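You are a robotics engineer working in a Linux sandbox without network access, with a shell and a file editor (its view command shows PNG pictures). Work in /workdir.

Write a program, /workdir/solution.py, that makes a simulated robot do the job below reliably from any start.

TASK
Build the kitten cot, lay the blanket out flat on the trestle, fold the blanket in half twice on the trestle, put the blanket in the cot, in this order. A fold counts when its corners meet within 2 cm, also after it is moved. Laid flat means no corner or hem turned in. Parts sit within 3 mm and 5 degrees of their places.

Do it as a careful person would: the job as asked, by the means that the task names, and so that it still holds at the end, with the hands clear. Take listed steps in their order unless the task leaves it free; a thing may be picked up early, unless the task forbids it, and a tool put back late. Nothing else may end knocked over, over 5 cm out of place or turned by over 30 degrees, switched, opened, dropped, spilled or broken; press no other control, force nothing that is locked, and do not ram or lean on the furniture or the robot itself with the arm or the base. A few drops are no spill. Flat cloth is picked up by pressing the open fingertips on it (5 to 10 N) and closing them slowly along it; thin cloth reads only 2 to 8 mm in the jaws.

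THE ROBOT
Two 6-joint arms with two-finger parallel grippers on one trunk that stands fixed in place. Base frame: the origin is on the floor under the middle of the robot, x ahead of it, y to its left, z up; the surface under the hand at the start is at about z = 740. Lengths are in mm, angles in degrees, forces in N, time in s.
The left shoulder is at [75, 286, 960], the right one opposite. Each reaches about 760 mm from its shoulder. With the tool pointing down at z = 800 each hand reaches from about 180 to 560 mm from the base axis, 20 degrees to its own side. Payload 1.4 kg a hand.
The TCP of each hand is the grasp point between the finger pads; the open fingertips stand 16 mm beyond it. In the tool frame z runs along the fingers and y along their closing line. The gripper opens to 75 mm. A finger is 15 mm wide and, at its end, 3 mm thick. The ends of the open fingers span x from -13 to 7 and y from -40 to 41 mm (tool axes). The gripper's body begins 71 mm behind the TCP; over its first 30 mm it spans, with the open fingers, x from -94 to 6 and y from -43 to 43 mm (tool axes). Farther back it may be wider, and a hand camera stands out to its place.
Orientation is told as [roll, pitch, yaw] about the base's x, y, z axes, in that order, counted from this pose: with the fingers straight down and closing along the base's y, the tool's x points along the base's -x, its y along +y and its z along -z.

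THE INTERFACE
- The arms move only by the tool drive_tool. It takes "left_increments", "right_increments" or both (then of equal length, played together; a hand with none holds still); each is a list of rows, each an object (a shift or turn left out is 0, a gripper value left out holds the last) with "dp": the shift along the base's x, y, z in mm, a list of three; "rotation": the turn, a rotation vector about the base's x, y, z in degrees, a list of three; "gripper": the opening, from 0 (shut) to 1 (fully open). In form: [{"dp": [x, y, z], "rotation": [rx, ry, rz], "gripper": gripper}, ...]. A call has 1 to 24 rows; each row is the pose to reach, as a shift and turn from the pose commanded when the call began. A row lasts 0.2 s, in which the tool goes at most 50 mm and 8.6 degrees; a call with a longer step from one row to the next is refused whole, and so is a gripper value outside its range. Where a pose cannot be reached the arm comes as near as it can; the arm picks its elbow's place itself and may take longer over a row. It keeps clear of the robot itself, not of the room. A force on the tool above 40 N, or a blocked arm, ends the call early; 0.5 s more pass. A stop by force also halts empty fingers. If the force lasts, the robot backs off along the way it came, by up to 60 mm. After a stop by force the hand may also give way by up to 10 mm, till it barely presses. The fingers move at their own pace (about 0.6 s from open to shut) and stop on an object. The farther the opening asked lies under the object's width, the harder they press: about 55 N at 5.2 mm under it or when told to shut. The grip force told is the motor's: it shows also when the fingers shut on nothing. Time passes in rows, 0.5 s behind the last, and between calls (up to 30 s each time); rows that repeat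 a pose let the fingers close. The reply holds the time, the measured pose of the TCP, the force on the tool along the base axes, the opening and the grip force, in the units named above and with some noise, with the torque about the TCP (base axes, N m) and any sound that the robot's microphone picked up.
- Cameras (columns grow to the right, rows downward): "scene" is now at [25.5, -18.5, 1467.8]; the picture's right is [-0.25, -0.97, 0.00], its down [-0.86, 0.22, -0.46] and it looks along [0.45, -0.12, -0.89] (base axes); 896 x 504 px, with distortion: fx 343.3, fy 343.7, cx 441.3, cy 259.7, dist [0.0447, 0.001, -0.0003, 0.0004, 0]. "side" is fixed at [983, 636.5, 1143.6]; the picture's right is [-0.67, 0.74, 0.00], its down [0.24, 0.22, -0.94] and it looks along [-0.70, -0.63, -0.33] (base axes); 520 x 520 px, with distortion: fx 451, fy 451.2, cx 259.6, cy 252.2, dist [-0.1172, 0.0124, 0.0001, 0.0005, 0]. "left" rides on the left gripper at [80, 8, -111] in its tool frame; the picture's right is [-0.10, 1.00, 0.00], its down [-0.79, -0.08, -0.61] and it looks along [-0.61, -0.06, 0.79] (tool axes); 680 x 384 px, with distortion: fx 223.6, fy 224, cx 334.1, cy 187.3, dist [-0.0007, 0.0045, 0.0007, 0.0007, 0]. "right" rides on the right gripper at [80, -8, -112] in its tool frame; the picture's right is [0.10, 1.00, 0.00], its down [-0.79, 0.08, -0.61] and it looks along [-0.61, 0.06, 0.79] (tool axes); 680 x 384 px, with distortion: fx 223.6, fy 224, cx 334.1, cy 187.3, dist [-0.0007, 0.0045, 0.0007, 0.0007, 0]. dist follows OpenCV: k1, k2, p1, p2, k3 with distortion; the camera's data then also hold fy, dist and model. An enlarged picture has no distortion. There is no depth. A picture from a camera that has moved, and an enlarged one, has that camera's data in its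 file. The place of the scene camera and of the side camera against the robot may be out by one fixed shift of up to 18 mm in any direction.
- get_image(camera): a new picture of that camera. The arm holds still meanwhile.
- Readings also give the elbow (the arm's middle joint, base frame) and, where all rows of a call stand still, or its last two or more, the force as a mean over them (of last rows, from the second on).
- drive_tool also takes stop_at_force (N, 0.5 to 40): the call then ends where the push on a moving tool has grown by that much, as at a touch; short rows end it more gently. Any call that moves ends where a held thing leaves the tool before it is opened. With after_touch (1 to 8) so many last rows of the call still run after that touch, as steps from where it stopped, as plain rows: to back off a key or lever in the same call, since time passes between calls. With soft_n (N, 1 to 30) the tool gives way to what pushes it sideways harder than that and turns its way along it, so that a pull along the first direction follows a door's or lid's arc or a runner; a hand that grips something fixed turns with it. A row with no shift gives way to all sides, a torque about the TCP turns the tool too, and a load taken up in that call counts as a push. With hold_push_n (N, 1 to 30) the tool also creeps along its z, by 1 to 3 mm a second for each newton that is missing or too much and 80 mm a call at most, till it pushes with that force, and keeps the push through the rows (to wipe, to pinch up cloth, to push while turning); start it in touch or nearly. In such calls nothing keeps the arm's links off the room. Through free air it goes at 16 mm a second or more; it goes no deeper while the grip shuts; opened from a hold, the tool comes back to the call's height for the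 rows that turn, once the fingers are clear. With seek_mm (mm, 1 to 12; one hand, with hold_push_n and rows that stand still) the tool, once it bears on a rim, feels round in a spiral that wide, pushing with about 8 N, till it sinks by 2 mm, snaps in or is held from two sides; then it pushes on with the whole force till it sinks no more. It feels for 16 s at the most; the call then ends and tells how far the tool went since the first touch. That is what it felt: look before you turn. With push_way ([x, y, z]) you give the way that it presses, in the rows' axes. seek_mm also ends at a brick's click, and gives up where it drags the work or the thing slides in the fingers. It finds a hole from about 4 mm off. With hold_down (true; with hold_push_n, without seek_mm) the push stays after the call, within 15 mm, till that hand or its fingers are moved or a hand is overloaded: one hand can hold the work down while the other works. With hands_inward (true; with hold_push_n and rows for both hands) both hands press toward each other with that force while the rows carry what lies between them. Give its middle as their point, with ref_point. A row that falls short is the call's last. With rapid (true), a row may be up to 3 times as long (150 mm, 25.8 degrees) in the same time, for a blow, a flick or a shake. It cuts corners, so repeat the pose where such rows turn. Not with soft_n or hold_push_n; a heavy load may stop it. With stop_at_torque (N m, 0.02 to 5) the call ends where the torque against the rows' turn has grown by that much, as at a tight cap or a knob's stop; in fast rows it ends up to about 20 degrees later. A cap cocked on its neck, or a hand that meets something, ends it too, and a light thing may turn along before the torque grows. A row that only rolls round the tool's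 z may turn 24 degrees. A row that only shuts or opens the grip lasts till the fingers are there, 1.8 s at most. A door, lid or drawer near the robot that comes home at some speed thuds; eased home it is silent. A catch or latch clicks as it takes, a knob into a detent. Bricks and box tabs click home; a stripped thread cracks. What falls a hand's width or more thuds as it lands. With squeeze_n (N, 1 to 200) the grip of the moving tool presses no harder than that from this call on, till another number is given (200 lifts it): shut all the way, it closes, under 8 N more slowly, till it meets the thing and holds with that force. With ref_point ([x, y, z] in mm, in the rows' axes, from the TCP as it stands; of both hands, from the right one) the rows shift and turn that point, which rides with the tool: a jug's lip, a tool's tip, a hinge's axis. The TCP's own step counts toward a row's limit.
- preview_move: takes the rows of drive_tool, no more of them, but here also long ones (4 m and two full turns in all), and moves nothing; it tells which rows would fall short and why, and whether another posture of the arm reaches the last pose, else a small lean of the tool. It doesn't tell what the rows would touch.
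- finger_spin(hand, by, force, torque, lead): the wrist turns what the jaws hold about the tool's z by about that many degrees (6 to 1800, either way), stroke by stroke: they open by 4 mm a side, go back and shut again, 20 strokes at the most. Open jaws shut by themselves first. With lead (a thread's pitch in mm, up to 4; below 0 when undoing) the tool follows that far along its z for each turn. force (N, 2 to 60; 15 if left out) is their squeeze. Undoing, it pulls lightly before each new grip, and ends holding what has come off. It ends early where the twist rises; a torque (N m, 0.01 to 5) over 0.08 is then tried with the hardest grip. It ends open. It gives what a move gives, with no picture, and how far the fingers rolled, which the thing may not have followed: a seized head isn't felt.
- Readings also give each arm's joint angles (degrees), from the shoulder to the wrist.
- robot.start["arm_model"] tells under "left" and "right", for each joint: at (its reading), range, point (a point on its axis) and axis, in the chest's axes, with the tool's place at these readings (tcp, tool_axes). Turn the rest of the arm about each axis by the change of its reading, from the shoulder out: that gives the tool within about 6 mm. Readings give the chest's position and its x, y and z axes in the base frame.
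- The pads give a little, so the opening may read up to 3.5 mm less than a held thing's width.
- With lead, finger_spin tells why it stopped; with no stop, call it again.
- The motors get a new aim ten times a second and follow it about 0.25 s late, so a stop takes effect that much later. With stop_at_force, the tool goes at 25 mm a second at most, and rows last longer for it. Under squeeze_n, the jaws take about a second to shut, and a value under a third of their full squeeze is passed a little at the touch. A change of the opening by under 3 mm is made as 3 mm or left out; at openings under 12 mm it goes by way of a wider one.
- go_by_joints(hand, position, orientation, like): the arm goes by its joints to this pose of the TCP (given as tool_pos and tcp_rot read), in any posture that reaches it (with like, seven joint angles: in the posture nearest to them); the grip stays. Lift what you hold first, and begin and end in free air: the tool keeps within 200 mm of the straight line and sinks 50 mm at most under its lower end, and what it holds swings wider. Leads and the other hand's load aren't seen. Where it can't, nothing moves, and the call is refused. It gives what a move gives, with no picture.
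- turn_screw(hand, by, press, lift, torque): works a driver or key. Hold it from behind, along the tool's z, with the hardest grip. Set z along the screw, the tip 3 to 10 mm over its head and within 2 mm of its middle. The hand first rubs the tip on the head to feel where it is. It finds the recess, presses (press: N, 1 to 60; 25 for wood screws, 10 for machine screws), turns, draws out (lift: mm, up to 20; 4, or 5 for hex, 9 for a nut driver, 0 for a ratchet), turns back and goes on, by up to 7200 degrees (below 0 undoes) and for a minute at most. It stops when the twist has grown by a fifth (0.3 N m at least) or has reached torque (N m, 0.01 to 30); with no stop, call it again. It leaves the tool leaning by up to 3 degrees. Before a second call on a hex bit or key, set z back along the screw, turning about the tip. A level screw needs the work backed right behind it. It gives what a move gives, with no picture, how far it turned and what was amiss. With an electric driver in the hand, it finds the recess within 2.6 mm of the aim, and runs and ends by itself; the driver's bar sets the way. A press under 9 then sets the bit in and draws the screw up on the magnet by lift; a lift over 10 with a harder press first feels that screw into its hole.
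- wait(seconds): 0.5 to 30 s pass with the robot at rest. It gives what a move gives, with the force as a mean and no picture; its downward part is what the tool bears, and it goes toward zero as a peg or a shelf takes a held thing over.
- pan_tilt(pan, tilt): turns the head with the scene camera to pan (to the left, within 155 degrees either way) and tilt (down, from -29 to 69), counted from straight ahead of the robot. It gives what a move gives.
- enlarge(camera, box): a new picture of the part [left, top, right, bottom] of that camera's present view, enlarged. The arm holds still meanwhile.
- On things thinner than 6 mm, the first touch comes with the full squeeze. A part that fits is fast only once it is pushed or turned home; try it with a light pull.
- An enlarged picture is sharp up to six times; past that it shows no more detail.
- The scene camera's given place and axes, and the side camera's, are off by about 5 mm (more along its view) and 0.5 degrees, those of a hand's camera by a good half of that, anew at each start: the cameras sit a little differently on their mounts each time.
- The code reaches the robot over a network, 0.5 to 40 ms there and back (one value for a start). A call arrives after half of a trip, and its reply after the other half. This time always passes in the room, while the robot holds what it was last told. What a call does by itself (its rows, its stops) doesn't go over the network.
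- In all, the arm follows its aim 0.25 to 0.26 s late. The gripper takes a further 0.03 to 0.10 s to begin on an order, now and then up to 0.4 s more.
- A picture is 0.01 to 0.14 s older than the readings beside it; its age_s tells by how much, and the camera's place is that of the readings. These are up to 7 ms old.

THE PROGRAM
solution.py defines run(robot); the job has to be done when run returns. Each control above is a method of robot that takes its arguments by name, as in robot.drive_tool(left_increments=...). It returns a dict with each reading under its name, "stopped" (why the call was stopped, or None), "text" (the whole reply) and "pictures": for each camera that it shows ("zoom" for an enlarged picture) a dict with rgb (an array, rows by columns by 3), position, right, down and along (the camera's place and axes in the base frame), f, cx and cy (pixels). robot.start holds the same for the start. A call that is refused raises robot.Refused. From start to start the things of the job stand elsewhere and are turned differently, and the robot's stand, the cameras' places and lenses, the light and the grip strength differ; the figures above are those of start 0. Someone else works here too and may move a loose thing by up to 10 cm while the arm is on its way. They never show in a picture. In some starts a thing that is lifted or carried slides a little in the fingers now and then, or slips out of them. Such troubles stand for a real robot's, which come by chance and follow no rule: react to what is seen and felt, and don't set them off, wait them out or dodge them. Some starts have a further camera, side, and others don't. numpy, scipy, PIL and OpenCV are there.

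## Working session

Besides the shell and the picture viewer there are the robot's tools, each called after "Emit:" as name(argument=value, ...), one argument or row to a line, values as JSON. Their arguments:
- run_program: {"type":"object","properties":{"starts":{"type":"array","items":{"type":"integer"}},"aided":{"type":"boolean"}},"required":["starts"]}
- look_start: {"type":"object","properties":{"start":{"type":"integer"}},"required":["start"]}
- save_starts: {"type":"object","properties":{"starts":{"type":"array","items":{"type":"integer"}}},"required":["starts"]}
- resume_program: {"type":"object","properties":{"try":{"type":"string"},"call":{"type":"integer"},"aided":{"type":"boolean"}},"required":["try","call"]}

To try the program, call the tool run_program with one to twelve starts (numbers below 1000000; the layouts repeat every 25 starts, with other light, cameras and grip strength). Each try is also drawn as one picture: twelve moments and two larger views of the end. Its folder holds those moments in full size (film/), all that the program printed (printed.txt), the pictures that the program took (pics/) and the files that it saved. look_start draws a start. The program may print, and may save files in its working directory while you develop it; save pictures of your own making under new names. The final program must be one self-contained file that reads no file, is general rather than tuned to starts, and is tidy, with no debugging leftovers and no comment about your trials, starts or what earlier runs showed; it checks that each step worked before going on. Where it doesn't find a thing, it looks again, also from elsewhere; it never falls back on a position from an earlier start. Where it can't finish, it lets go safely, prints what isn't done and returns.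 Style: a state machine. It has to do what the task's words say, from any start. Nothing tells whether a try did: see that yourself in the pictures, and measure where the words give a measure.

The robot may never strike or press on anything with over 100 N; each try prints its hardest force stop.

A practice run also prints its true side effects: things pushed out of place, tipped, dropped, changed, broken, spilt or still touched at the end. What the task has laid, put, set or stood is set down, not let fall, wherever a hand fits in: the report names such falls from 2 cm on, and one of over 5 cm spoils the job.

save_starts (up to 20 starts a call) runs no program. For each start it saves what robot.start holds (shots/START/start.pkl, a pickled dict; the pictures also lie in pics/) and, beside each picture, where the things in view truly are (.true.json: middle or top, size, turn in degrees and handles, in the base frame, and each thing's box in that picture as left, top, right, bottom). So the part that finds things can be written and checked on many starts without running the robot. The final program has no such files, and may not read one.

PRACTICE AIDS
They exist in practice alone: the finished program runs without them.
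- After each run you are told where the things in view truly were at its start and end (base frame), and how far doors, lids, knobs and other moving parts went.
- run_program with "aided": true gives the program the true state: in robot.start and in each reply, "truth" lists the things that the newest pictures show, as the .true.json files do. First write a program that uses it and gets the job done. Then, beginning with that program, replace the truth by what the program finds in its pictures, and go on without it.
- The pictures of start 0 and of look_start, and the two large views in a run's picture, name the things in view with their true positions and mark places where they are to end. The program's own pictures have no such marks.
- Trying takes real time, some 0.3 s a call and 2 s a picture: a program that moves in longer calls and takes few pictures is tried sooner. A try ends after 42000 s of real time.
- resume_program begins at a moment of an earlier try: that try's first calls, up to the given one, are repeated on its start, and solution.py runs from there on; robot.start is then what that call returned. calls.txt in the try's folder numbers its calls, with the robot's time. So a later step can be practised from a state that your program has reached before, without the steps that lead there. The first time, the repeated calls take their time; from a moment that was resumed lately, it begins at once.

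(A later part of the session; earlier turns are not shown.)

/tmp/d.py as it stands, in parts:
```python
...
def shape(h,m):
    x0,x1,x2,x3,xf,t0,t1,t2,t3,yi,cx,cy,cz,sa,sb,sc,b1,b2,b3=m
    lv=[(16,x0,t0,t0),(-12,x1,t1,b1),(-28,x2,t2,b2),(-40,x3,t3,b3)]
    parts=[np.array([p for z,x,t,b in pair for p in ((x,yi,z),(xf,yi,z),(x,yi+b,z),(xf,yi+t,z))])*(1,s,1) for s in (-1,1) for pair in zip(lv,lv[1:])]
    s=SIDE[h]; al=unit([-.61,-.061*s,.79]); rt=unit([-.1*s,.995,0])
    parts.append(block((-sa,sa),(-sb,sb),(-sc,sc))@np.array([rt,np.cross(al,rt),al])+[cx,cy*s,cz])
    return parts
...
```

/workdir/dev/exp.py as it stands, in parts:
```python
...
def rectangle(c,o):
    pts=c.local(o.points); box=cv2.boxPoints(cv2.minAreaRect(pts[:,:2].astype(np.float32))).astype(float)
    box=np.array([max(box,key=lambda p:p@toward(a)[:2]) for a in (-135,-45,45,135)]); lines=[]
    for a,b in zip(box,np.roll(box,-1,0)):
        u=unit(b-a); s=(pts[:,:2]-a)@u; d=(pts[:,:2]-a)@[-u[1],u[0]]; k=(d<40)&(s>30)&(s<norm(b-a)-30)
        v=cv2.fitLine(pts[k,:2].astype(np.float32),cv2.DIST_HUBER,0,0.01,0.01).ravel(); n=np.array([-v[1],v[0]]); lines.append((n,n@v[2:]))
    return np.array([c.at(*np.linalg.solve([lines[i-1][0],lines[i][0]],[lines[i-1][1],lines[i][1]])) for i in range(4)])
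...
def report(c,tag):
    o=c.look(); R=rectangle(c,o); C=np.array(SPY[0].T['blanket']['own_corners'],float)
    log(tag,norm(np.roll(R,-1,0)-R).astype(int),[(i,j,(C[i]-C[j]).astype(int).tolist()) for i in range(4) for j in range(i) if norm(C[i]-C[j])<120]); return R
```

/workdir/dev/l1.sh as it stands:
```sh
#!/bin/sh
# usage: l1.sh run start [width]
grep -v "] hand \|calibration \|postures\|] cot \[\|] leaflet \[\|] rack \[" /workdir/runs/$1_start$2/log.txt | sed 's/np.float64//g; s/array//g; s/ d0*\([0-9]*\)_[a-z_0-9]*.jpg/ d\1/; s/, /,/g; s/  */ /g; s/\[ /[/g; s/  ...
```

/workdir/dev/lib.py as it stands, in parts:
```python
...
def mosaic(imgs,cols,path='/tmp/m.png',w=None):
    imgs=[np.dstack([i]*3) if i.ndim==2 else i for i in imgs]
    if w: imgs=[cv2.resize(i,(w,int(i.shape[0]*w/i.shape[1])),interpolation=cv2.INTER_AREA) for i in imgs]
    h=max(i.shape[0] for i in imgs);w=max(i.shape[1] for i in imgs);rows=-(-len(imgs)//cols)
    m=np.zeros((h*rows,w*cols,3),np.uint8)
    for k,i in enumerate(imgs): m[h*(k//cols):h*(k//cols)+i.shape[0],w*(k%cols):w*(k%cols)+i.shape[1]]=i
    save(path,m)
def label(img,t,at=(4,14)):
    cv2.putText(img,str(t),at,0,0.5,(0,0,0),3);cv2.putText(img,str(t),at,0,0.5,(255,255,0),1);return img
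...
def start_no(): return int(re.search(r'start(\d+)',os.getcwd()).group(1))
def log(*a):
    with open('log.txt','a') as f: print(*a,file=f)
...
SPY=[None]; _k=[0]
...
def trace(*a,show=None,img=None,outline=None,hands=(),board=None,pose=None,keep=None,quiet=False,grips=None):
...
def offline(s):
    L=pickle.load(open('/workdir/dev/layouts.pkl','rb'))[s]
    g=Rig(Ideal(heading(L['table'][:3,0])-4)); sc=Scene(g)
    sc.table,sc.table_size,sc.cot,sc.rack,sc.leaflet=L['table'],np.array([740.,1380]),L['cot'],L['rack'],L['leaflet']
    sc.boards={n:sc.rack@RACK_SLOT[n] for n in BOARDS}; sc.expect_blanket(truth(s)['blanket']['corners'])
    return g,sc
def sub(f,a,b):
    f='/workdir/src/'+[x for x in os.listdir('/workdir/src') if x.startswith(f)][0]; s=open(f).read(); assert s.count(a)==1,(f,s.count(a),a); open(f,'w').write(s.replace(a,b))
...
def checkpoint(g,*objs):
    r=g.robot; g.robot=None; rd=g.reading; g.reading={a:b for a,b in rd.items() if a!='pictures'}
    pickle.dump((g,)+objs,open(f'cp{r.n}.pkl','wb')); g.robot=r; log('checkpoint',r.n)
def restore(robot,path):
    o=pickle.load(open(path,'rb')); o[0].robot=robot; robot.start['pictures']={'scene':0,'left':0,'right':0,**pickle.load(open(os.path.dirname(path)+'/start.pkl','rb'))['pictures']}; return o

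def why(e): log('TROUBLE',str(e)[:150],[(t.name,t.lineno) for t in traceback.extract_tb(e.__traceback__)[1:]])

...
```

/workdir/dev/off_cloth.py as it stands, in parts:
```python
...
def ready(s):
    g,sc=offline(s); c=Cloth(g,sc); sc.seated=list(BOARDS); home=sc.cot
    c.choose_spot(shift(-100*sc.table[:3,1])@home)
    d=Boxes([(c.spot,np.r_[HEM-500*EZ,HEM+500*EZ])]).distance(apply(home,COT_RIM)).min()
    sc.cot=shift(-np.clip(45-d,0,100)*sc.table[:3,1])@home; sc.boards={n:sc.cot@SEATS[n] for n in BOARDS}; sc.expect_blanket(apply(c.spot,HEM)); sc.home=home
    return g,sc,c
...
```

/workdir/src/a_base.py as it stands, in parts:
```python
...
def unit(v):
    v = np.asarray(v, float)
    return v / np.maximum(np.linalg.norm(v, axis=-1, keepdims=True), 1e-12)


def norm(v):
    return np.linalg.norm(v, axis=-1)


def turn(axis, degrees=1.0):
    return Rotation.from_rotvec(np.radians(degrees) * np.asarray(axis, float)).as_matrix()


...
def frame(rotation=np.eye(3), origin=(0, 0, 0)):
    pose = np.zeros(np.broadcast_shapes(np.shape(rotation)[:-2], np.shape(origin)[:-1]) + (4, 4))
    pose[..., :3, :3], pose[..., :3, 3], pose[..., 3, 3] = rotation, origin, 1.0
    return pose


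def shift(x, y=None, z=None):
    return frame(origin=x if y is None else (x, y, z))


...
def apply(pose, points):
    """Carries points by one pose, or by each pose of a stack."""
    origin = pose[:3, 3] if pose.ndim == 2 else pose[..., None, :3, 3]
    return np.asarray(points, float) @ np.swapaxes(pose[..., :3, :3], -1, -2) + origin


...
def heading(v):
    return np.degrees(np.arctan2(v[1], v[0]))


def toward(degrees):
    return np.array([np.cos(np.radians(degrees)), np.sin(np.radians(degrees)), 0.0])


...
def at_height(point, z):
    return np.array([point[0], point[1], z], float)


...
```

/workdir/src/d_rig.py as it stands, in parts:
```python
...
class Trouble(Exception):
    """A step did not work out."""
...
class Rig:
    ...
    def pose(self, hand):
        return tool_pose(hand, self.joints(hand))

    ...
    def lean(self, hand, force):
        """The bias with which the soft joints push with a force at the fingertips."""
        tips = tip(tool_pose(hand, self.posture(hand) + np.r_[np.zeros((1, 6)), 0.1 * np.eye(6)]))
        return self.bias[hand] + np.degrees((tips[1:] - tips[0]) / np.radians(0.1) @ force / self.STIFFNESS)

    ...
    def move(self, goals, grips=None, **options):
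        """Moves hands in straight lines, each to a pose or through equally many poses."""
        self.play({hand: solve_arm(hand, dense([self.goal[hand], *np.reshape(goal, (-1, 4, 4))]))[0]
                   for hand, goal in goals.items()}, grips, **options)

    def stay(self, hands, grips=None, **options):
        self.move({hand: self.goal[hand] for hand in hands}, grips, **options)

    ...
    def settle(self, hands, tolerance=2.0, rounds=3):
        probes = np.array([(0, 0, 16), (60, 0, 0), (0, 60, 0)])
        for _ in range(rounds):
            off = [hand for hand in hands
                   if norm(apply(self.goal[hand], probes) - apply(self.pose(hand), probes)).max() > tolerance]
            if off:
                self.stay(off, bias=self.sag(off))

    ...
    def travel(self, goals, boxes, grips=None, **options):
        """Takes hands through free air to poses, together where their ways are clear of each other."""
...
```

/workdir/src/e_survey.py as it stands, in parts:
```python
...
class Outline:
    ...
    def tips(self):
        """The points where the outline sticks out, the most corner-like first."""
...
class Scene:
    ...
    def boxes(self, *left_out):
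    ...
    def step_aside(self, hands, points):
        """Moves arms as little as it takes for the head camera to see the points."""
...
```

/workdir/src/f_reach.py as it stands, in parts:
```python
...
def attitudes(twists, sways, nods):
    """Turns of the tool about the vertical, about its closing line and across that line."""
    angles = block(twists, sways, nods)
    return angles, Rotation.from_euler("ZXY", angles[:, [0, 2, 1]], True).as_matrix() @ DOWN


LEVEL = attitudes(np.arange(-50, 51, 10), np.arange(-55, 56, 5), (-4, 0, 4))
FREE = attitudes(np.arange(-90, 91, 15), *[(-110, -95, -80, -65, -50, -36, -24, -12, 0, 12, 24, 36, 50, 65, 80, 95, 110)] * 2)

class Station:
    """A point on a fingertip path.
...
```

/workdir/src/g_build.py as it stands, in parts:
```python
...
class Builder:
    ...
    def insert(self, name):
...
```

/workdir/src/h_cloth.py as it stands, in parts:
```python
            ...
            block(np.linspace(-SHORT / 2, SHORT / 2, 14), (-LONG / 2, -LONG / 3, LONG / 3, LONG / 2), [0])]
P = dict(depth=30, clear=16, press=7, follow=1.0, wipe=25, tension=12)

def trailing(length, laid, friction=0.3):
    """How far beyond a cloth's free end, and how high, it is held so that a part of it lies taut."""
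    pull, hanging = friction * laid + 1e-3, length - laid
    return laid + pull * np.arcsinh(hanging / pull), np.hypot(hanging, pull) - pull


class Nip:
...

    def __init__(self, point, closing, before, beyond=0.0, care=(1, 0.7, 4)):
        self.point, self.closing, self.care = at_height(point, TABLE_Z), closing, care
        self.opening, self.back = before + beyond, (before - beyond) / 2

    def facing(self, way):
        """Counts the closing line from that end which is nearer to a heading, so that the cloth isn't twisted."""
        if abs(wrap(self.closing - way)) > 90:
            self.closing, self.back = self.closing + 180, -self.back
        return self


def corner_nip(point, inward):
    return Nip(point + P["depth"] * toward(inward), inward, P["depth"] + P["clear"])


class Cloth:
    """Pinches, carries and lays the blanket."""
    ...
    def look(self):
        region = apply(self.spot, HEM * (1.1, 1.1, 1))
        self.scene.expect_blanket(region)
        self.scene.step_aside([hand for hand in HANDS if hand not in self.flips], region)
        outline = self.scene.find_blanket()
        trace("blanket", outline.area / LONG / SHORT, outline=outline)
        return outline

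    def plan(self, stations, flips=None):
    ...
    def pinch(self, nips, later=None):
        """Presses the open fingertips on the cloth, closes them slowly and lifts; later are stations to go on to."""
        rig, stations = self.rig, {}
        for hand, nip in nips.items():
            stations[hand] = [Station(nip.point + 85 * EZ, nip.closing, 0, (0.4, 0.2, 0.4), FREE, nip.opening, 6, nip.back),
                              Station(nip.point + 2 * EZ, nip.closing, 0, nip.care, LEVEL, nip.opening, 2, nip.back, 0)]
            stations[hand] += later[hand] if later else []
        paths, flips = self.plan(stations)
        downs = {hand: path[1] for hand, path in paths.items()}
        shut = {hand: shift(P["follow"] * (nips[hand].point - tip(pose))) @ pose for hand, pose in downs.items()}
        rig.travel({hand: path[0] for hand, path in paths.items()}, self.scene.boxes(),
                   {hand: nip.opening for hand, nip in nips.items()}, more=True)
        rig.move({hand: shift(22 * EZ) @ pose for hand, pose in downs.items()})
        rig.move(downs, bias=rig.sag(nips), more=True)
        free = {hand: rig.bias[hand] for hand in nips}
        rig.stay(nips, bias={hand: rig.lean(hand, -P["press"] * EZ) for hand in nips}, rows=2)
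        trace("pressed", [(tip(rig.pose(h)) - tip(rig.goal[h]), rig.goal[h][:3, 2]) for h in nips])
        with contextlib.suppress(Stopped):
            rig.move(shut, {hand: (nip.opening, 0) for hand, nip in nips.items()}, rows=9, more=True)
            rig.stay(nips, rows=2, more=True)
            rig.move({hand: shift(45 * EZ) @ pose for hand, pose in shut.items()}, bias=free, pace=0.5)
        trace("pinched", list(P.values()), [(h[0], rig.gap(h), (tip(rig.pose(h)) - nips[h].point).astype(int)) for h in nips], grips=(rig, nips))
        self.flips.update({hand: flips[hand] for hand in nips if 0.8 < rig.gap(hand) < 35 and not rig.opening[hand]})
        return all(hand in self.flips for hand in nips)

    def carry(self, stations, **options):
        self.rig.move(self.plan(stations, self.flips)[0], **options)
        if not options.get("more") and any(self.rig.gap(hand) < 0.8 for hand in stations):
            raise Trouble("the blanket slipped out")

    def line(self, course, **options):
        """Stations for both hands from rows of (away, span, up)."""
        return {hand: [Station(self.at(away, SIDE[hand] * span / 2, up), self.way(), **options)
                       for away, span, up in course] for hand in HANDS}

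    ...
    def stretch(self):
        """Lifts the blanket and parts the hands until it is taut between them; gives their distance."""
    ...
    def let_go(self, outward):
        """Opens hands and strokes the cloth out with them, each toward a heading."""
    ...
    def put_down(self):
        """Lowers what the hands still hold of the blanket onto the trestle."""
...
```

View /tmp/m.png

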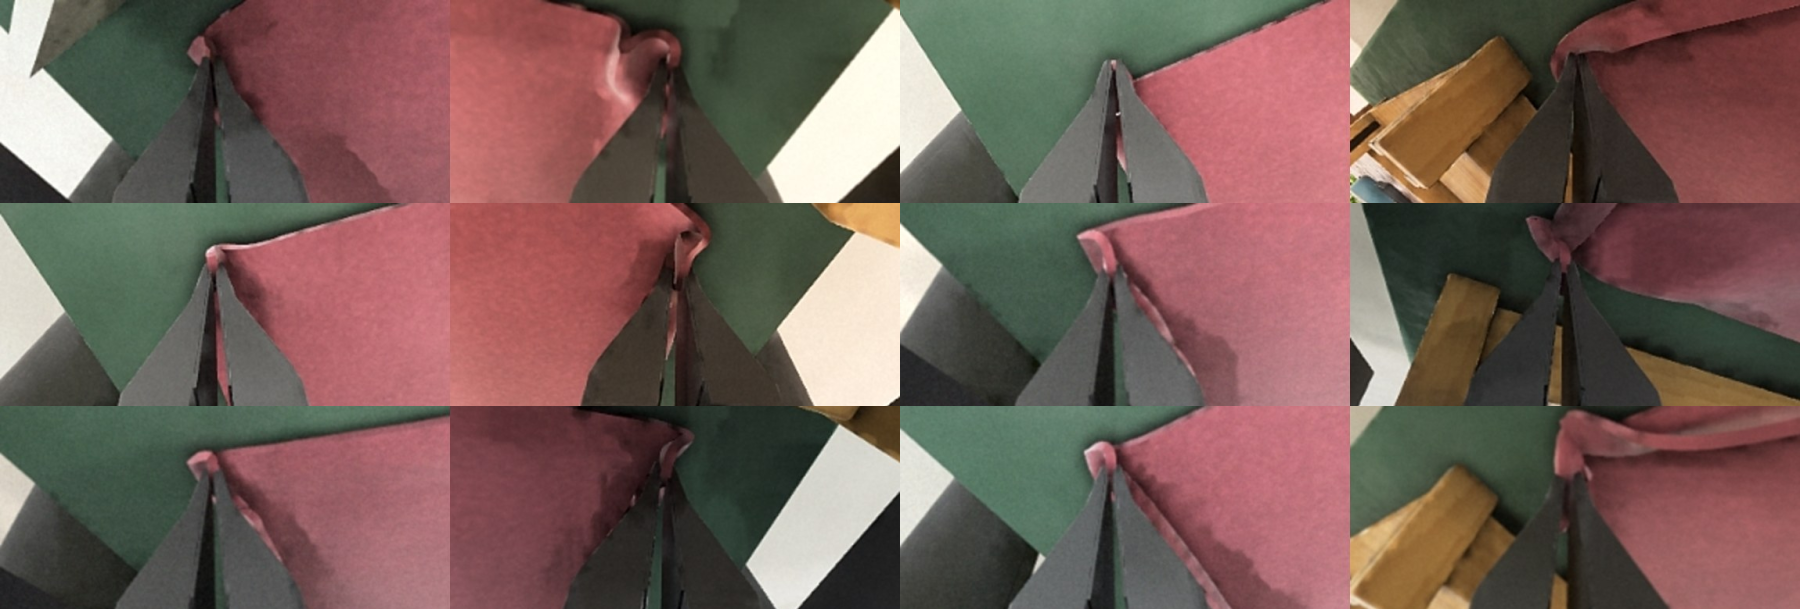

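```bash
cd /workdir && python3 - <<'E'
import sys; sys.path.insert(0,'dev')
from lib import *
sub('f','''LEVEL = attitudes(np.arange(-50, 51, 10), np.arange(-55, 56, 5), (-4, 0, 4))
''','''def pinching(nod):
    return attitudes(np.arange(-50, 51, 10), np.arange(-55, 56, 5), (nod - 4, nod, nod + 4))


''')
sub('h','''beyond=0.0, care=(1, 0.7, 4)):
        self.point, self.closing, self.care = at_height(point, TABLE_Z), closing, care''','''beyond=0.0, care=(1, 0.7, 4), nod=0.0):
        self.point, self.closing, self.care, self.nod = at_height(point, TABLE_Z), closing, care, nod''')
sub('h','self.closing, self.back = self.closing + 180, -self.back','self.closing, self.back, self.nod = self.closing + 180, -self.back, -self.nod')
sub('h','''def corner_nip(point, inward):
    return Nip(point + P["depth"] * toward(inward), inward, P["depth"] + P["clear"])''','''def corner_nip(point, inward, layers=1):
    return Nip(point + P["depth"] * toward(inward), inward, P["depth"] + P["clear"], nod=P["nod"] * (layers - 1))''')
sub('h','P = dict(depth=30, clear=16, press=7, follow=1.0, wipe=25, tension=12)','P = dict(depth=44, clear=16, press=8, follow=0.5, wipe=0, tension=12, nod=5)')
sub('h','nip.closing, 0, nip.care, LEVEL,','nip.closing, nip.nod, nip.care, pinching(nip.nod),')
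E
cat >> dev/exp.py <<'E'
def take(c,nips):
    for a in range(3):
        if c.pinch({h:n for h,n in nips.items() if h not in c.flips}): return
    raise Trouble('miss')
def corner(o,way): return max(o.tips(),key=lambda t:t.point@toward(way)).point
def come_down(c,way,sg,T,half,low):
    """way: heading from the targets to the crease"""
    g=c.rig
    st={h:[Station(at_height(T[h],740)+s*half*toward(way)+(low+s*half*.75)*EZ,way-sg[h]*40*(1-s),15*(s<.3),(.3,.3,.3),opening=20,margin=4) for s in (.8,.45,.15,0)] for h in HANDS}
    paths=c.plan(st,c.flips)[0]
    g.move({h:p[:-1] for h,p in paths.items()},pace=0.4); g.move({h:p[-1] for h,p in paths.items()},pace=0.3,bias=g.sag(HANDS,.7)); g.settle(HANDS,5,1)
    trace('laid',[(tip(g.pose(h)).astype(int),(tip(g.pose(h))-st[h][-1].point).astype(int),g.goal[h][:3,2]) for h in HANDS],hands=['left','right'])
    c.let_go({h:way+135*sg[h] for h in HANDS})
def layfold(c,R,off=22,low=16):
    take(c,{h:corner_nip(p,c.way(-45*SIDE[h])) for h,p in (('right',R[0]),('left',R[3]))})
    span=c.stretch()+P['tension']; g=c.rig; x0=-SHORT/2+15
    course=[(0,SHORT+35)]+[trailing(SHORT,l) for l in (15,70,140,200)]; course+=[(course[-1][0]+55,course[-1][1])]
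    paths=c.plan(c.line([(x0+r,span,u) for r,u in course]),c.flips)[0]
    g.move({h:p[0] for h,p in paths.items()},pace=0.3); g.stay(HANDS,bias=g.sag(HANDS,.5),rows=4); trace('hanging',[tip(g.pose(h)).astype(int) for h in HANDS],hands=['side','scene'])
    g.move({h:p[1:] for h,p in paths.items()},pace=0.4)
    o=c.look(); T={h:corner(o,c.way(155*SIDE[h]))+off*toward(c.way(-45*SIDE[h])) for h in HANDS}
    come_down(c,c.way(),SIDE,T,SHORT/2,low)
def sidefold(c,R,off=22,low=26,near='right'):
    far=OTHER[near]; way=c.way(90); sg={near:1,far:-1}; g=c.rig
    nips={h:corner_nip(p,c.way(a),2).facing(way) for h,p,a in ((near,R[3],-45),(far,R[2],-135))}; take(c,nips)
    mid=(R[2]+R[3])/2; half=norm(R[2]-R[3])/2-14; pull=max(-235-R[1][1],0); u=unit((R[0]+R[1])/2-mid)
    def go(course): c.carry({h:[Station(at_height(mid,740+up)+r*u+sg[h]*half*toward(way+90),way) for r,up in course] for h in HANDS},pace=.4)
    h=np.interp(pull+30,[0,50,100,200,290],[80,160,220,320,400]); go([(15,100),(30,h)]); go([(170+min(pull,100)*-1,230)] if pull>60 else [(200-pull,230)])
    trace('hanging',pull,hands=['side','scene'])
    o=c.look(); T={near:corner(o,c.way(-115))+off*toward(c.way(45)),far:corner(o,c.way(-65))+off*toward(c.way(135))}
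    come_down(c,way,sg,T,250,low)
def resumed(robot,run,which):
    d=f'/workdir/runs/{run}_start{start_no()}'; return restore(robot,sorted(glob.glob(d+'/cp*.pkl'),key=lambda f:int(f.split('cp')[1][:-4]))[which])
E
cat > solution.py <<'E'
import sys; sys.path.insert(0,'/workdir/dev')
from exp import *
@guard
def run(robot):
    log('BEGIN',time.ctime())
    g,sc,b,c,home=resumed(robot,'018',0)
    R=report(c,'STATE'); layfold(c,R)
    R=report(c,'FOLD1'); checkpoint(g,sc,b,c,home)
    sidefold(c,R)
    R=report(c,'FOLD2'); checkpoint(g,sc,b,c,home)
    log('END',time.ctime())
E
cat > /tmp/t.py <<'E'
import sys; sys.path.insert(0,'/workdir/dev')
from off_cloth import *
import exp
exp.trace=lambda *a,**k: print(*a) if a[0]=='laid' else None
for s in (0,1,7):
    g,sc,c=ready(s); c.span=lambda: min(490,Cloth.span(c))
    R=lambda a,b,x=0:np.array([c.at(x+i*a/2,j*b/2) for i,j in((-1,-1),(1,-1),(1,1),(-1,1))])
    c.look=lambda:None; S=R(195,510,-40); exp.corner=lambda o,w:max(S,key=lambda p:p@toward(w))
    try:
        exp.layfold(c,R(390,510)); sc.step_aside(HANDS,apply(c.spot,HEM)); S0=S; S=S+(0,-235-S[1,1],0); exp.sidefold(c,S0)
        print(s,g.robot.t)
    except Trouble as e: print(s,e,[(t.name,t.lineno) for t in traceback.extract_tb(e.__traceback__)])
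E
python3 /tmp/t.py | sed 's/array//g'; grep -H -m1 checkpoint runs/018_*/log.txt | tr '\n' ' ' | sed 's/runs.018_start//g; s/.log.txt:checkpoint//g'
```

```text
laid [(([302, 149, 755]), ([0, 0, 0]), ([ 0.,  0., -1.])), (([ 302, -329,  755]), ([0, 0, 0]), ([-0.2, -0.4, -0.9]))]
laid [(([ 465, -219,  765]), ([0, 0, 0]), ([ 0.4, -0.4, -0.8])), (([ 302, -219,  765]), ([0, 0, 0]), ([-0.2,  0.6, -0.8]))]
0 68.5
laid [(([310, 187, 756]), ([0, 0, 0]), ([-0.1, -0.2, -1. ])), (([ 310, -291,  756]), ([0, 0, 0]), ([-0. , -0.3, -1. ]))]
laid [(([ 473, -219,  765]), ([0, 0, 0]), ([ 0.1, -0.8, -0.6])), (([ 310, -219,  766]), ([0, 0, 0]), ([ 0.,  0., -1.]))]
1 66.10000000000002
laid [(([346,  55, 756]), ([0, 0, 0]), ([ 0.,  0., -1.])), (([ 346, -423,  756]), ([0, 0, 0]), ([ 0.1, -0.2, -1. ]))]
laid [(([ 509, -219,  766]), ([0, 0, 0]), ([ 0.3, -0.7, -0.6])), (([ 346, -219,  765]), ([0, 0, 0]), ([ 0.,  0., -1.]))]
7 66.5
0 112 1 77 10 116 11 178 12 136 13 75 16 197 19 103 2 164 21 124 4 145 7 145 
```

Emit:
resume_program(
  try="018_start1",
  call=77,
  aided=true,
)

```text
start 1: the program ran to its end; ended at 242 s after 46 calls; force stops 0; side effects: none; picture: runs/019_start1/film.png
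truly, at the start (base frame, mm): headboard middle [470.0, 336.0, 820.0], turned 25.0 degrees; footboard middle [492.0, 290.0, 781.0], turned 25.0 degrees; blanket middle [458.0, -65.0, 763.0], its own corners [[430.0, 16.0, 743.0], [577.0, 16.0, 752.0], [407.0, -172.0, 749.0], [282.0, -104.0, 743.0]], 25% lying open; trestle top [580.0, -50.0, 740.0], turned -90.0 degrees; cot top [435.0, -470.0, 768.0], turned -90.0 degrees; board rack middle [481.0, 313.0, 753.0], turned 25.0 degrees; kitten cot middle [435.0, -470.0, 782.0], turned -90.0 degrees
truly, at the end (base frame, mm): headboard middle [470.0, 336.0, 820.0], turned 25.0 degrees; footboard middle [492.0, 290.0, 781.0], turned 25.0 degrees; blanket middle [378.0, -111.0, 752.0], its own corners [[283.0, -221.0, 759.0], [274.0, -249.0, 748.0], [289.0, -221.0, 748.0], [283.0, -220.0, 743.0]], 28% lying open; trestle top [580.0, -50.0, 740.0], turned -90.0 degrees; cot top [441.0, -517.0, 768.0], turned -91.0 degrees; cot leaflet middle [759.0, -4.0, 873.0], turned -89.0 degrees; kitten cot middle [441.0, -517.0, 782.0], turned -91.0 degrees; board rack middle [481.0, 313.0, 753.0], turned 25.0 degrees
```

Emit:
resume_program(
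  try="018_start13",
  call=75,
  aided=true,
)

```text
start 13: the program ran to its end; ended at 256 s after 44 calls; force stops 0; side effects: none; picture: runs/020_start13/film.png
truly, at the start (base frame, mm): headboard middle [379.0, 435.0, 820.0], turned 20.0 degrees; footboard middle [396.0, 388.0, 781.0], turned 20.0 degrees; blanket middle [426.0, 14.0, 764.0], its own corners [[366.0, 67.0, 743.0], [500.0, 126.0, 754.0], [414.0, -8.0, 799.0], [269.0, -83.0, 743.0]], 23% lying open; trestle top [580.0, 50.0, 740.0], turned -90.0 degrees; cot top [435.0, -370.0, 768.0], turned -90.0 degrees; board rack middle [387.0, 411.0, 753.0], turned 20.0 degrees; kitten cot middle [435.0, -370.0, 782.0], turned -90.0 degrees
truly, at the end (base frame, mm): headboard middle [379.0, 435.0, 820.0], turned 20.0 degrees; footboard middle [396.0, 388.0, 781.0], turned 20.0 degrees; blanket middle [407.0, -133.0, 752.0], its own corners [[283.0, -242.0, 753.0], [310.0, -224.0, 769.0], [333.0, -265.0, 743.0], [313.0, -258.0, 751.0]], 29% lying open; trestle top [580.0, 50.0, 740.0], turned -90.0 degrees; cot top [433.0, -460.0, 768.0], turned -90.0 degrees; cot leaflet middle [755.0, 17.0, 873.0], turned -80.0 degrees; kitten cot middle [433.0, -460.0, 782.0], turned -90.0 degrees; board rack middle [387.0, 411.0, 753.0], turned 20.0 degrees
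```

```bash
cd /workdir; ls -dt runs/* | head -3; for d in $(ls -dt runs/* | head -2); do grep -h "BEGIN\|END\|FOLD\|EXC\|STATE" $d/log.txt; done
```

```text
runs/020_start13
runs/019_start1
runs/018_start16
BEGIN Sun Jan  3 12:21:36 2027
STATE [365 515 361 510] []
FOLD1 [206 521 182 521] [(1, 0, [11, 15, -4]), (3, 2, [-16, 1, 14])]
FOLD2 [251 260 197 277] [(1, 0, [27, 18, 16]), (2, 0, [50, -23, -10]), (2, 1, [23, -41, -26]), (3, 0, [30, -16, -2]), (3, 1, [3, -34, -18]), (3, 2, [-20, 7, 8])]
END Sun Jan  3 12:28:11 2027
BEGIN Sun Jan  3 12:04:06 2027
STATE [391 514 395 514] []
FOLD1 [201 522 200 524] [(1, 0, [0, -4, 6]), (3, 2, [-7, 2, -5])]
FOLD2 [206 261 201 285] [(1, 0, [-9, -28, -11]), (2, 0, [6, 0, -11]), (2, 1, [15, 28, 0]), (3, 0, [0, 1, -16]), (3, 1, [9, 29, -5]), (3, 2, [-6, 1, -5])]
END Sun Jan  3 12:10:37 2027
```

```bash
cd /workdir; sh dev/l1.sh 019 1 290; sh dev/l1.sh 020 13 290; python3 - <<'E'
import sys; sys.path.insert(0,'/workdir/dev')
from lib import *
ims=[]
for d in ('019_start1','020_start13'):
    for f in sorted(glob.glob(f'/workdir/runs/{d}/d*.jpg'))[2:]:
        i=np.array(Image.open(f)); k=min(480/i.shape[1],270/i.shape[0]); 
        if 'pinched' not in f: ims.append(label(cv2.resize(i,None,fx=k,fy=k,interpolation=cv2.INTER_AREA),f.split('start')[1][:-4]))
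mosaic(ims,4)
E
```

```text
BEGIN Sun Jan 3 12:04:06 2027
1 0s blanket 1.02 TRUE [[625,150,743],[264,178,750],[220,-325,752],[607,-363,743]] 0.99 d1
STATE [391 514 395 514] []
4 164s pressed [(([0.3,0.4,1.5]),([0. ,-0.3,-0.9])),(([-0.6, 0.2, 0.5]),([0., 0.,-1.]))] 
7 172s pinched [44,16,8,0.5,0,12,5] [('r',2.6,([-12, -2, 45])),('l',2.9,([-11, 8, 42]))] CORNER [[-12,-21,16]] CORNER [[5,-12,10]] d2
10 179s taut 543.65 492.40 
14 185s hanging [([261, 190,1156]),([256,-297,1154])] TRUE [[236,207,795],[247,177,1163],[241,-323,1165],[251,-307,779]] 0.08 d3
19 192s blanket 1.23 TRUE [[310,204,747],[608,167,877],[607,-327,882],[296,-310,757]] 0.83 d4
24 199s laid [(([330,194,756]),([1,-3, 0]),([0.1, 0.4,-0.9])),(([317,-286, 754]),([2, 2,-1]),([-0. ,-0.3,-1.]))] TRUE [[302,204,744],[325,176,763],[335,-307,769],[295,-309,756]] 0.52 d5
27 204s blanket 0.53 TRUE [[299,210,745],[299,206,751],[299,-307,758],[292,-305,753]] 0.51 d6
FOLD1 [201 522 200 524] [(1,0,[0,-4,6]),(3,2,[-7,2,-5])]
checkpoint 27
30 213s pressed [(([-1. ,-1.4, 5.4]),([0.4, 0.4,-0.9])),(([-0.1,-0.9, 2.3]),([-0.1,-0.1,-1.]))] 
33 222s pinched [44,16,8,0.5,0,12,5] [('r',5.1,([-8, 3,35])),('l',7.0,([5,10,36]))] CORNER [[4,-4,2],[3,-6,9]] CORNER [[111,-102,1]] d7
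37 227s hanging 73.38 TRUE [[324,116,965],[325,114,973],[297,-215,759],[290,-215,753]] 0.34 d8
38 227s blanket 0.33 TRUE [[324,116,965],[325,114,973],[297,-215,759],[290,-215,753]] 0.34 d9
43 235s laid [(([465,-192, 764]),([-4, 0,-1]),([0.2,-0.5,-0.8])),(([314,-189, 767]),([7,1,1]),([-0.2, 0.4,-0.9]))] TRUE [[322,-199,769],[324,-202,775],[293,-222,752],[287,-221,744]] 0.25 d10
46 241s blanket 0.28 TRUE [[283,-221,759],[274,-249,748],[289,-221,748],[283,-220,743]] 0.28 d11
FOLD2 [206 261 201 285] [(1,0,[-9,-28,-11]),(2,0,[6,0,-11]),(2,1,[15,28,0]),(3,0,[0,1,-16]),(3,1,[9,29,-5]),(3,2,[-6,1,-5])]
checkpoint 46
END Sun Jan 3 12:10:37 2027
BEGIN Sun Jan 3 12:21:36 2027
1 0s blanket 0.95 TRUE [[250,244,744],[581,235,743],[592,-280,743],[245,-265,758]] 0.91 d1
STATE [365 515 361 510] []
3 178s pressed [(([0.9,0.3,0.4]),([-0.2, 0.3,-0.9])),(([1.5,0.9,0.4]),([-0.1,-0.1,-1.]))] 
6 186s pinched [44,16,8,0.5,0,12,5] [('r',6.5,([-12, -2, 45])),('l',2.5,([-9, 8,42]))] CORNER [[-8,-21,14]] CORNER [[8,-18,23]] d2
8 192s taut 499.61 471.47 
12 198s hanging [([241, 233,1154]),([248,-235,1155])] TRUE [[222,206,1163],[226,255,824],[262,-259,806],[234,-257,1161]] 0.12 d3
17 205s blanket 1.06 TRUE [[592,201,881],[327,242,743],[333,-270,743],[595,-248,881]] 0.75 d4
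22 212s laid [(([339,232,756]),([2,-3, 0]),([-0.,-0.,-1.])),(([349,-240, 754]),([0, 4,-1]),([-0., 0.,-1.]))] TRUE [[332,204,771],[317,242,743],[333,-270,743],[356,-258,773]] 0.47 d5
25 216s blanket 0.51 TRUE [[308,228,747],[319,243,743],[335,-270,743],[319,-269,757]] 0.48 d6
FOLD1 [206 521 182 521] [(1,0,[11,15,-4]),(3,2,[-16,1,14])]
checkpoint 25
28 226s pressed [(([3.5,3.8,7.9]),([0.3, 0.4,-0.9])),(([0.3,-0.3, 2.1]),([0. ,-0.1,-1.]))] 
31 235s pinched [44,16,8,0.5,0,12,5] [('r',7.4,([-4, 7,39])),('l',4.3,([0, 7,36]))] CORNER [[13,0,-7],[15,-17,0]] CORNER [[92,-67,-4]] d7
 # 32 drive_tool 238.4 ['right hand out of reach,approached as far as the arm can: row 7 (row 7: the arm would meet the other arm; short by 6.0 mm and 2.0 degrees)']
35 241s hanging 23.63 TRUE [[339,73,949],[354,80,941],[335,-227,743],[318,-219,759]] 0.31 d8
36 241s blanket 0.24 TRUE [[339,73,949],[354,80,941],[335,-227,743],[318,-219,759]] 0.31 d9
41 249s laid [(([440,-200, 766]),([-3, 0, 0]),([0.1,-0.8,-0.6])),(([340,-195, 763]),([3, 1,-2]),([0., 0.,-1.]))] TRUE [[337,-194,776],[348,-203,762],[331,-262,743],[313,-254,758]] 0.28 d10
44 256s blanket 0.30 TRUE [[283,-242,753],[310,-224,769],[333,-265,743],[313,-258,751]] 0.29 d11
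FOLD2 [251 260 197 277] [(1,0,[27,18,16]),(2,0,[50,-23,-10]),(2,1,[23,-41,-26]),(3,0,[30,-16,-2]),(3,1,[3,-34,-18]),(3,2,[-20,7,8])]
checkpoint 44
END Sun Jan 3 12:28:11 2027
```

View /tmp/m.png

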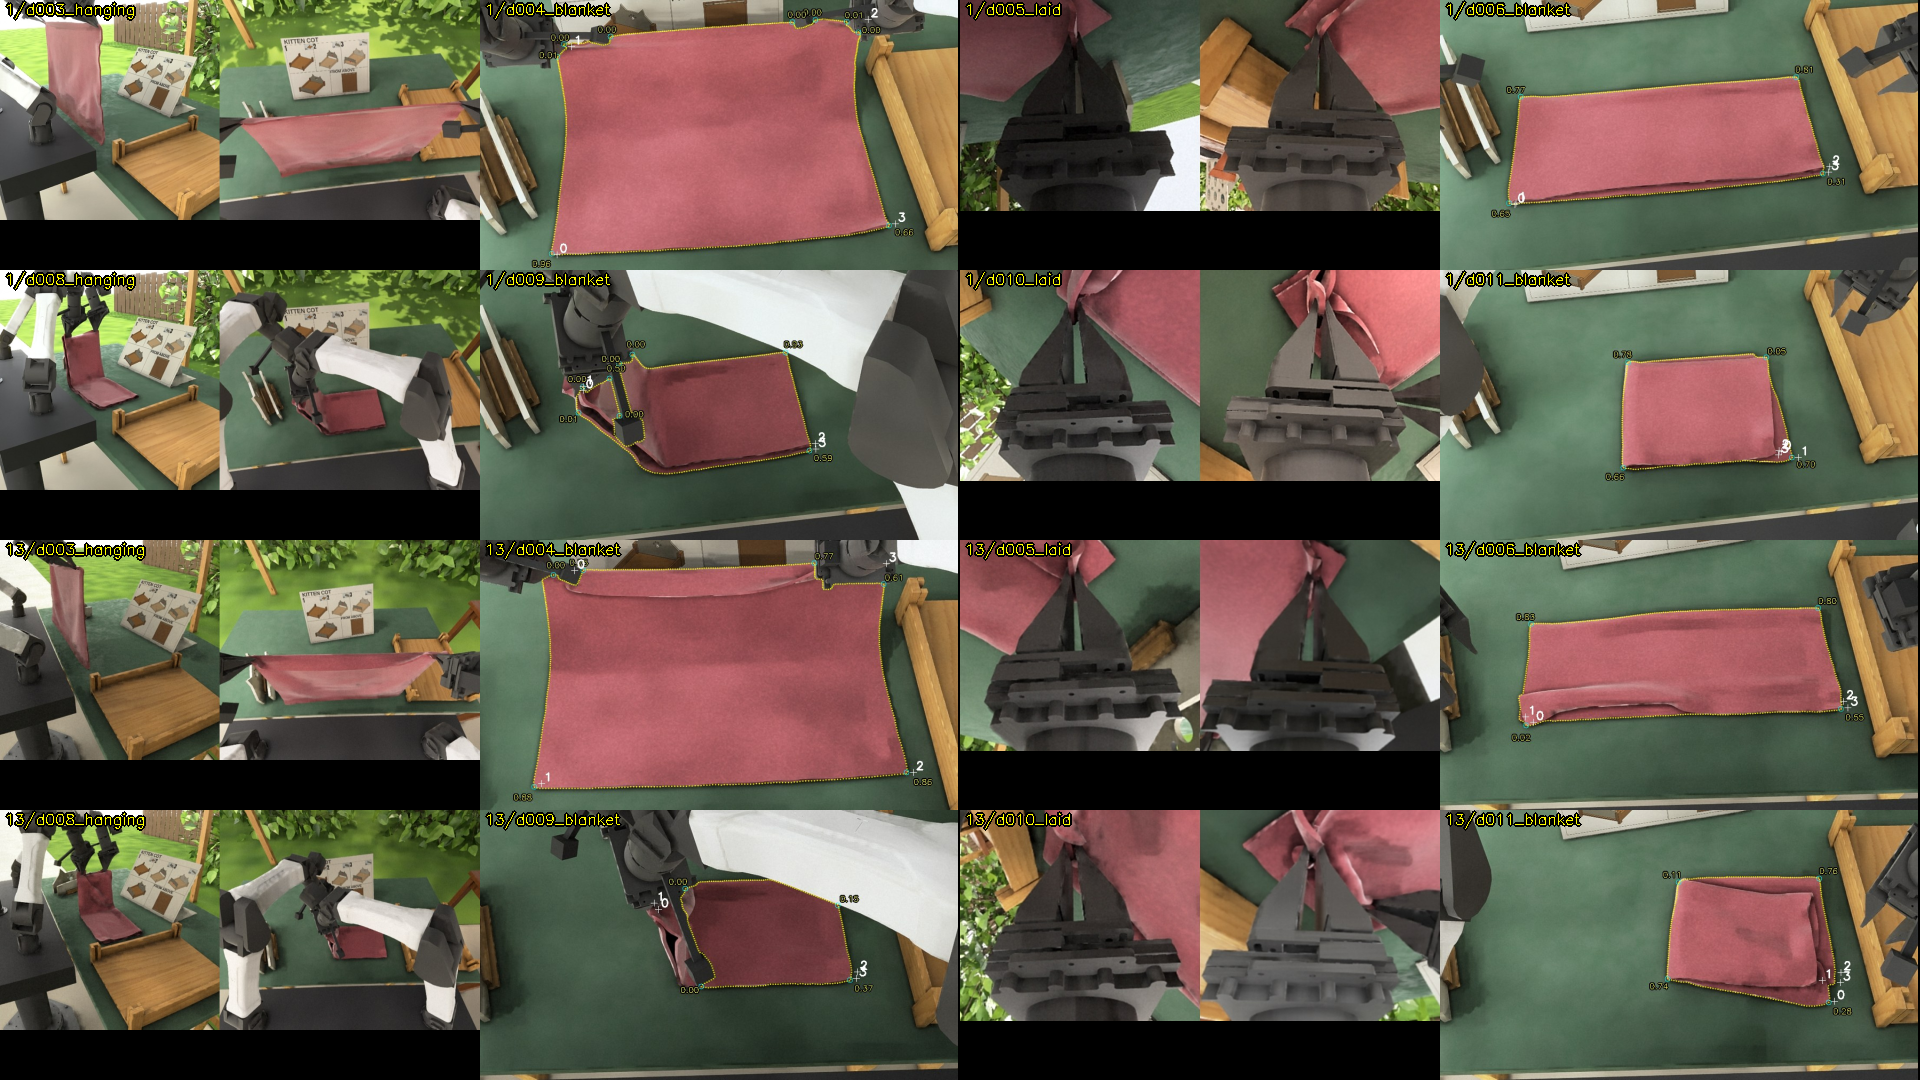

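```bash
cd /workdir && tail -3 runs/019_start1/calls.txt | cut -c1-150; head -3 runs/019_start1/calls.txt | cut -c1-150; cat >> dev/exp.py <<'E'
def true_corners(): return np.array(SPY[0].T['blanket']['own_corners'],float)
def state(c,tag):
    o=c.look(); R=rectangle(c,o); C=true_corners()
    log(tag,norm(np.roll(R,-1,0)-R).astype(int),(C-at_height(C.mean(0),740)).astype(int).tolist(),'max',int(max(norm((a-b)[:2]) for a in C for b in C))); return o,R
def stroke(c,h,p,d,press=3,z=14):
    g=c.rig; p=at_height(p,740)
    path=c.plan({h:[Station(p+80*EZ,heading(d)+90,care=(.1,.3,.3)),Station(p+z*EZ,heading(d)+90,care=(.1,.7,.7),margin=2)]})[0][h]
    g.travel({h:path[0]},c.scene.boxes(),{h:0},more=True); g.move({h:shift(20*EZ)@path[1]}); g.move({h:path[1]},bias=g.sag([h]),more=True); free=g.bias[h]
    g.stay([h],bias={h:g.lean(h,-press*EZ)},rows=2); a=tip(g.pose(h))
    for i in range(4):
        left=d-(tip(g.pose(h))-a)*(1,1,0)
        if norm(left)<3: break
        g.move({h:shift(left)@g.goal[h]},pace=.2)
    trace('stroke',i,a,tip(g.pose(h))-a,hands=[h])
    g.move({h:shift(tip(g.pose(h))-tip(g.goal[h]))@g.goal[h]},more=True); g.move({h:shift(60*EZ)@g.goal[h]},bias={h:free})
def move2(c,o,R):
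    way=c.way(90); sg={'left':1,'right':-1}; g=c.rig
    nips={h:corner_nip(corner(o,c.way(a+180)),c.way(a),4).facing(way) for h,a in (('left',45),('right',135))}; take(c,nips)
    mid=(R[0]+R[1])/2; half=norm(R[0]-R[1])/2-18
    c.carry({h:[Station(at_height(mid,740+up)+r*toward(way)+sg[h]*half*toward(way+90),way) for r,up in ((20,120),(150,290))] for h in HANDS},pace=.4)
    trace('hanging',hands=['side','scene'])
    c.lay(frame(turn(EZ,way),at_height(mid,740)+290*toward(way)),{h:sg[h]*half for h in HANDS},240,270,30,26); c.let_go({h:way+135*sg[h] for h in HANDS})
def move1(c,o,R):
    h='right'; way=c.way(52); p=at_height(corner(o,c.way(-135)),740); take(c,{h:corner_nip(p,c.way(45),4)})
    c.carry({h:[Station(p+r*toward(way)+up*EZ,way) for r,up in ((40,150),(200,350))]},pace=.4)
    trace('hanging',hands=['side','scene'])
    c.lay(frame(turn(EZ,way),p+370*toward(way)),{h:0},295,345,0,26); c.let_go({h:way+180})
E
cat > solution.py <<'E'
import sys; sys.path.insert(0,'/workdir/dev')
from exp import *
@guard
def run(robot):
    log('BEGIN',time.ctime())
    g,sc,b,c,home=resumed(robot,'019',1)
    o,R=state(c,'STATE')
    stroke(c,'right',true_corners()[0]+(35,50,0),np.array([0,-16.,0])); o,R=state(c,'FOLD stroke')
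    for f in (move2,move1,move1):
        try: f(c,o,R)
        except Trouble as e: why(e); c.put_down()
        o,R=state(c,'FOLD '+f.__name__)
    log('END',time.ctime())
E
```

```text
121 239.5 s drive_tool
122 241.8 s drive_tool
123 241.8 s enlarge
1 1.2 s pan_tilt
2 4.9 s drive_tool
3 4.9 s get_image
```

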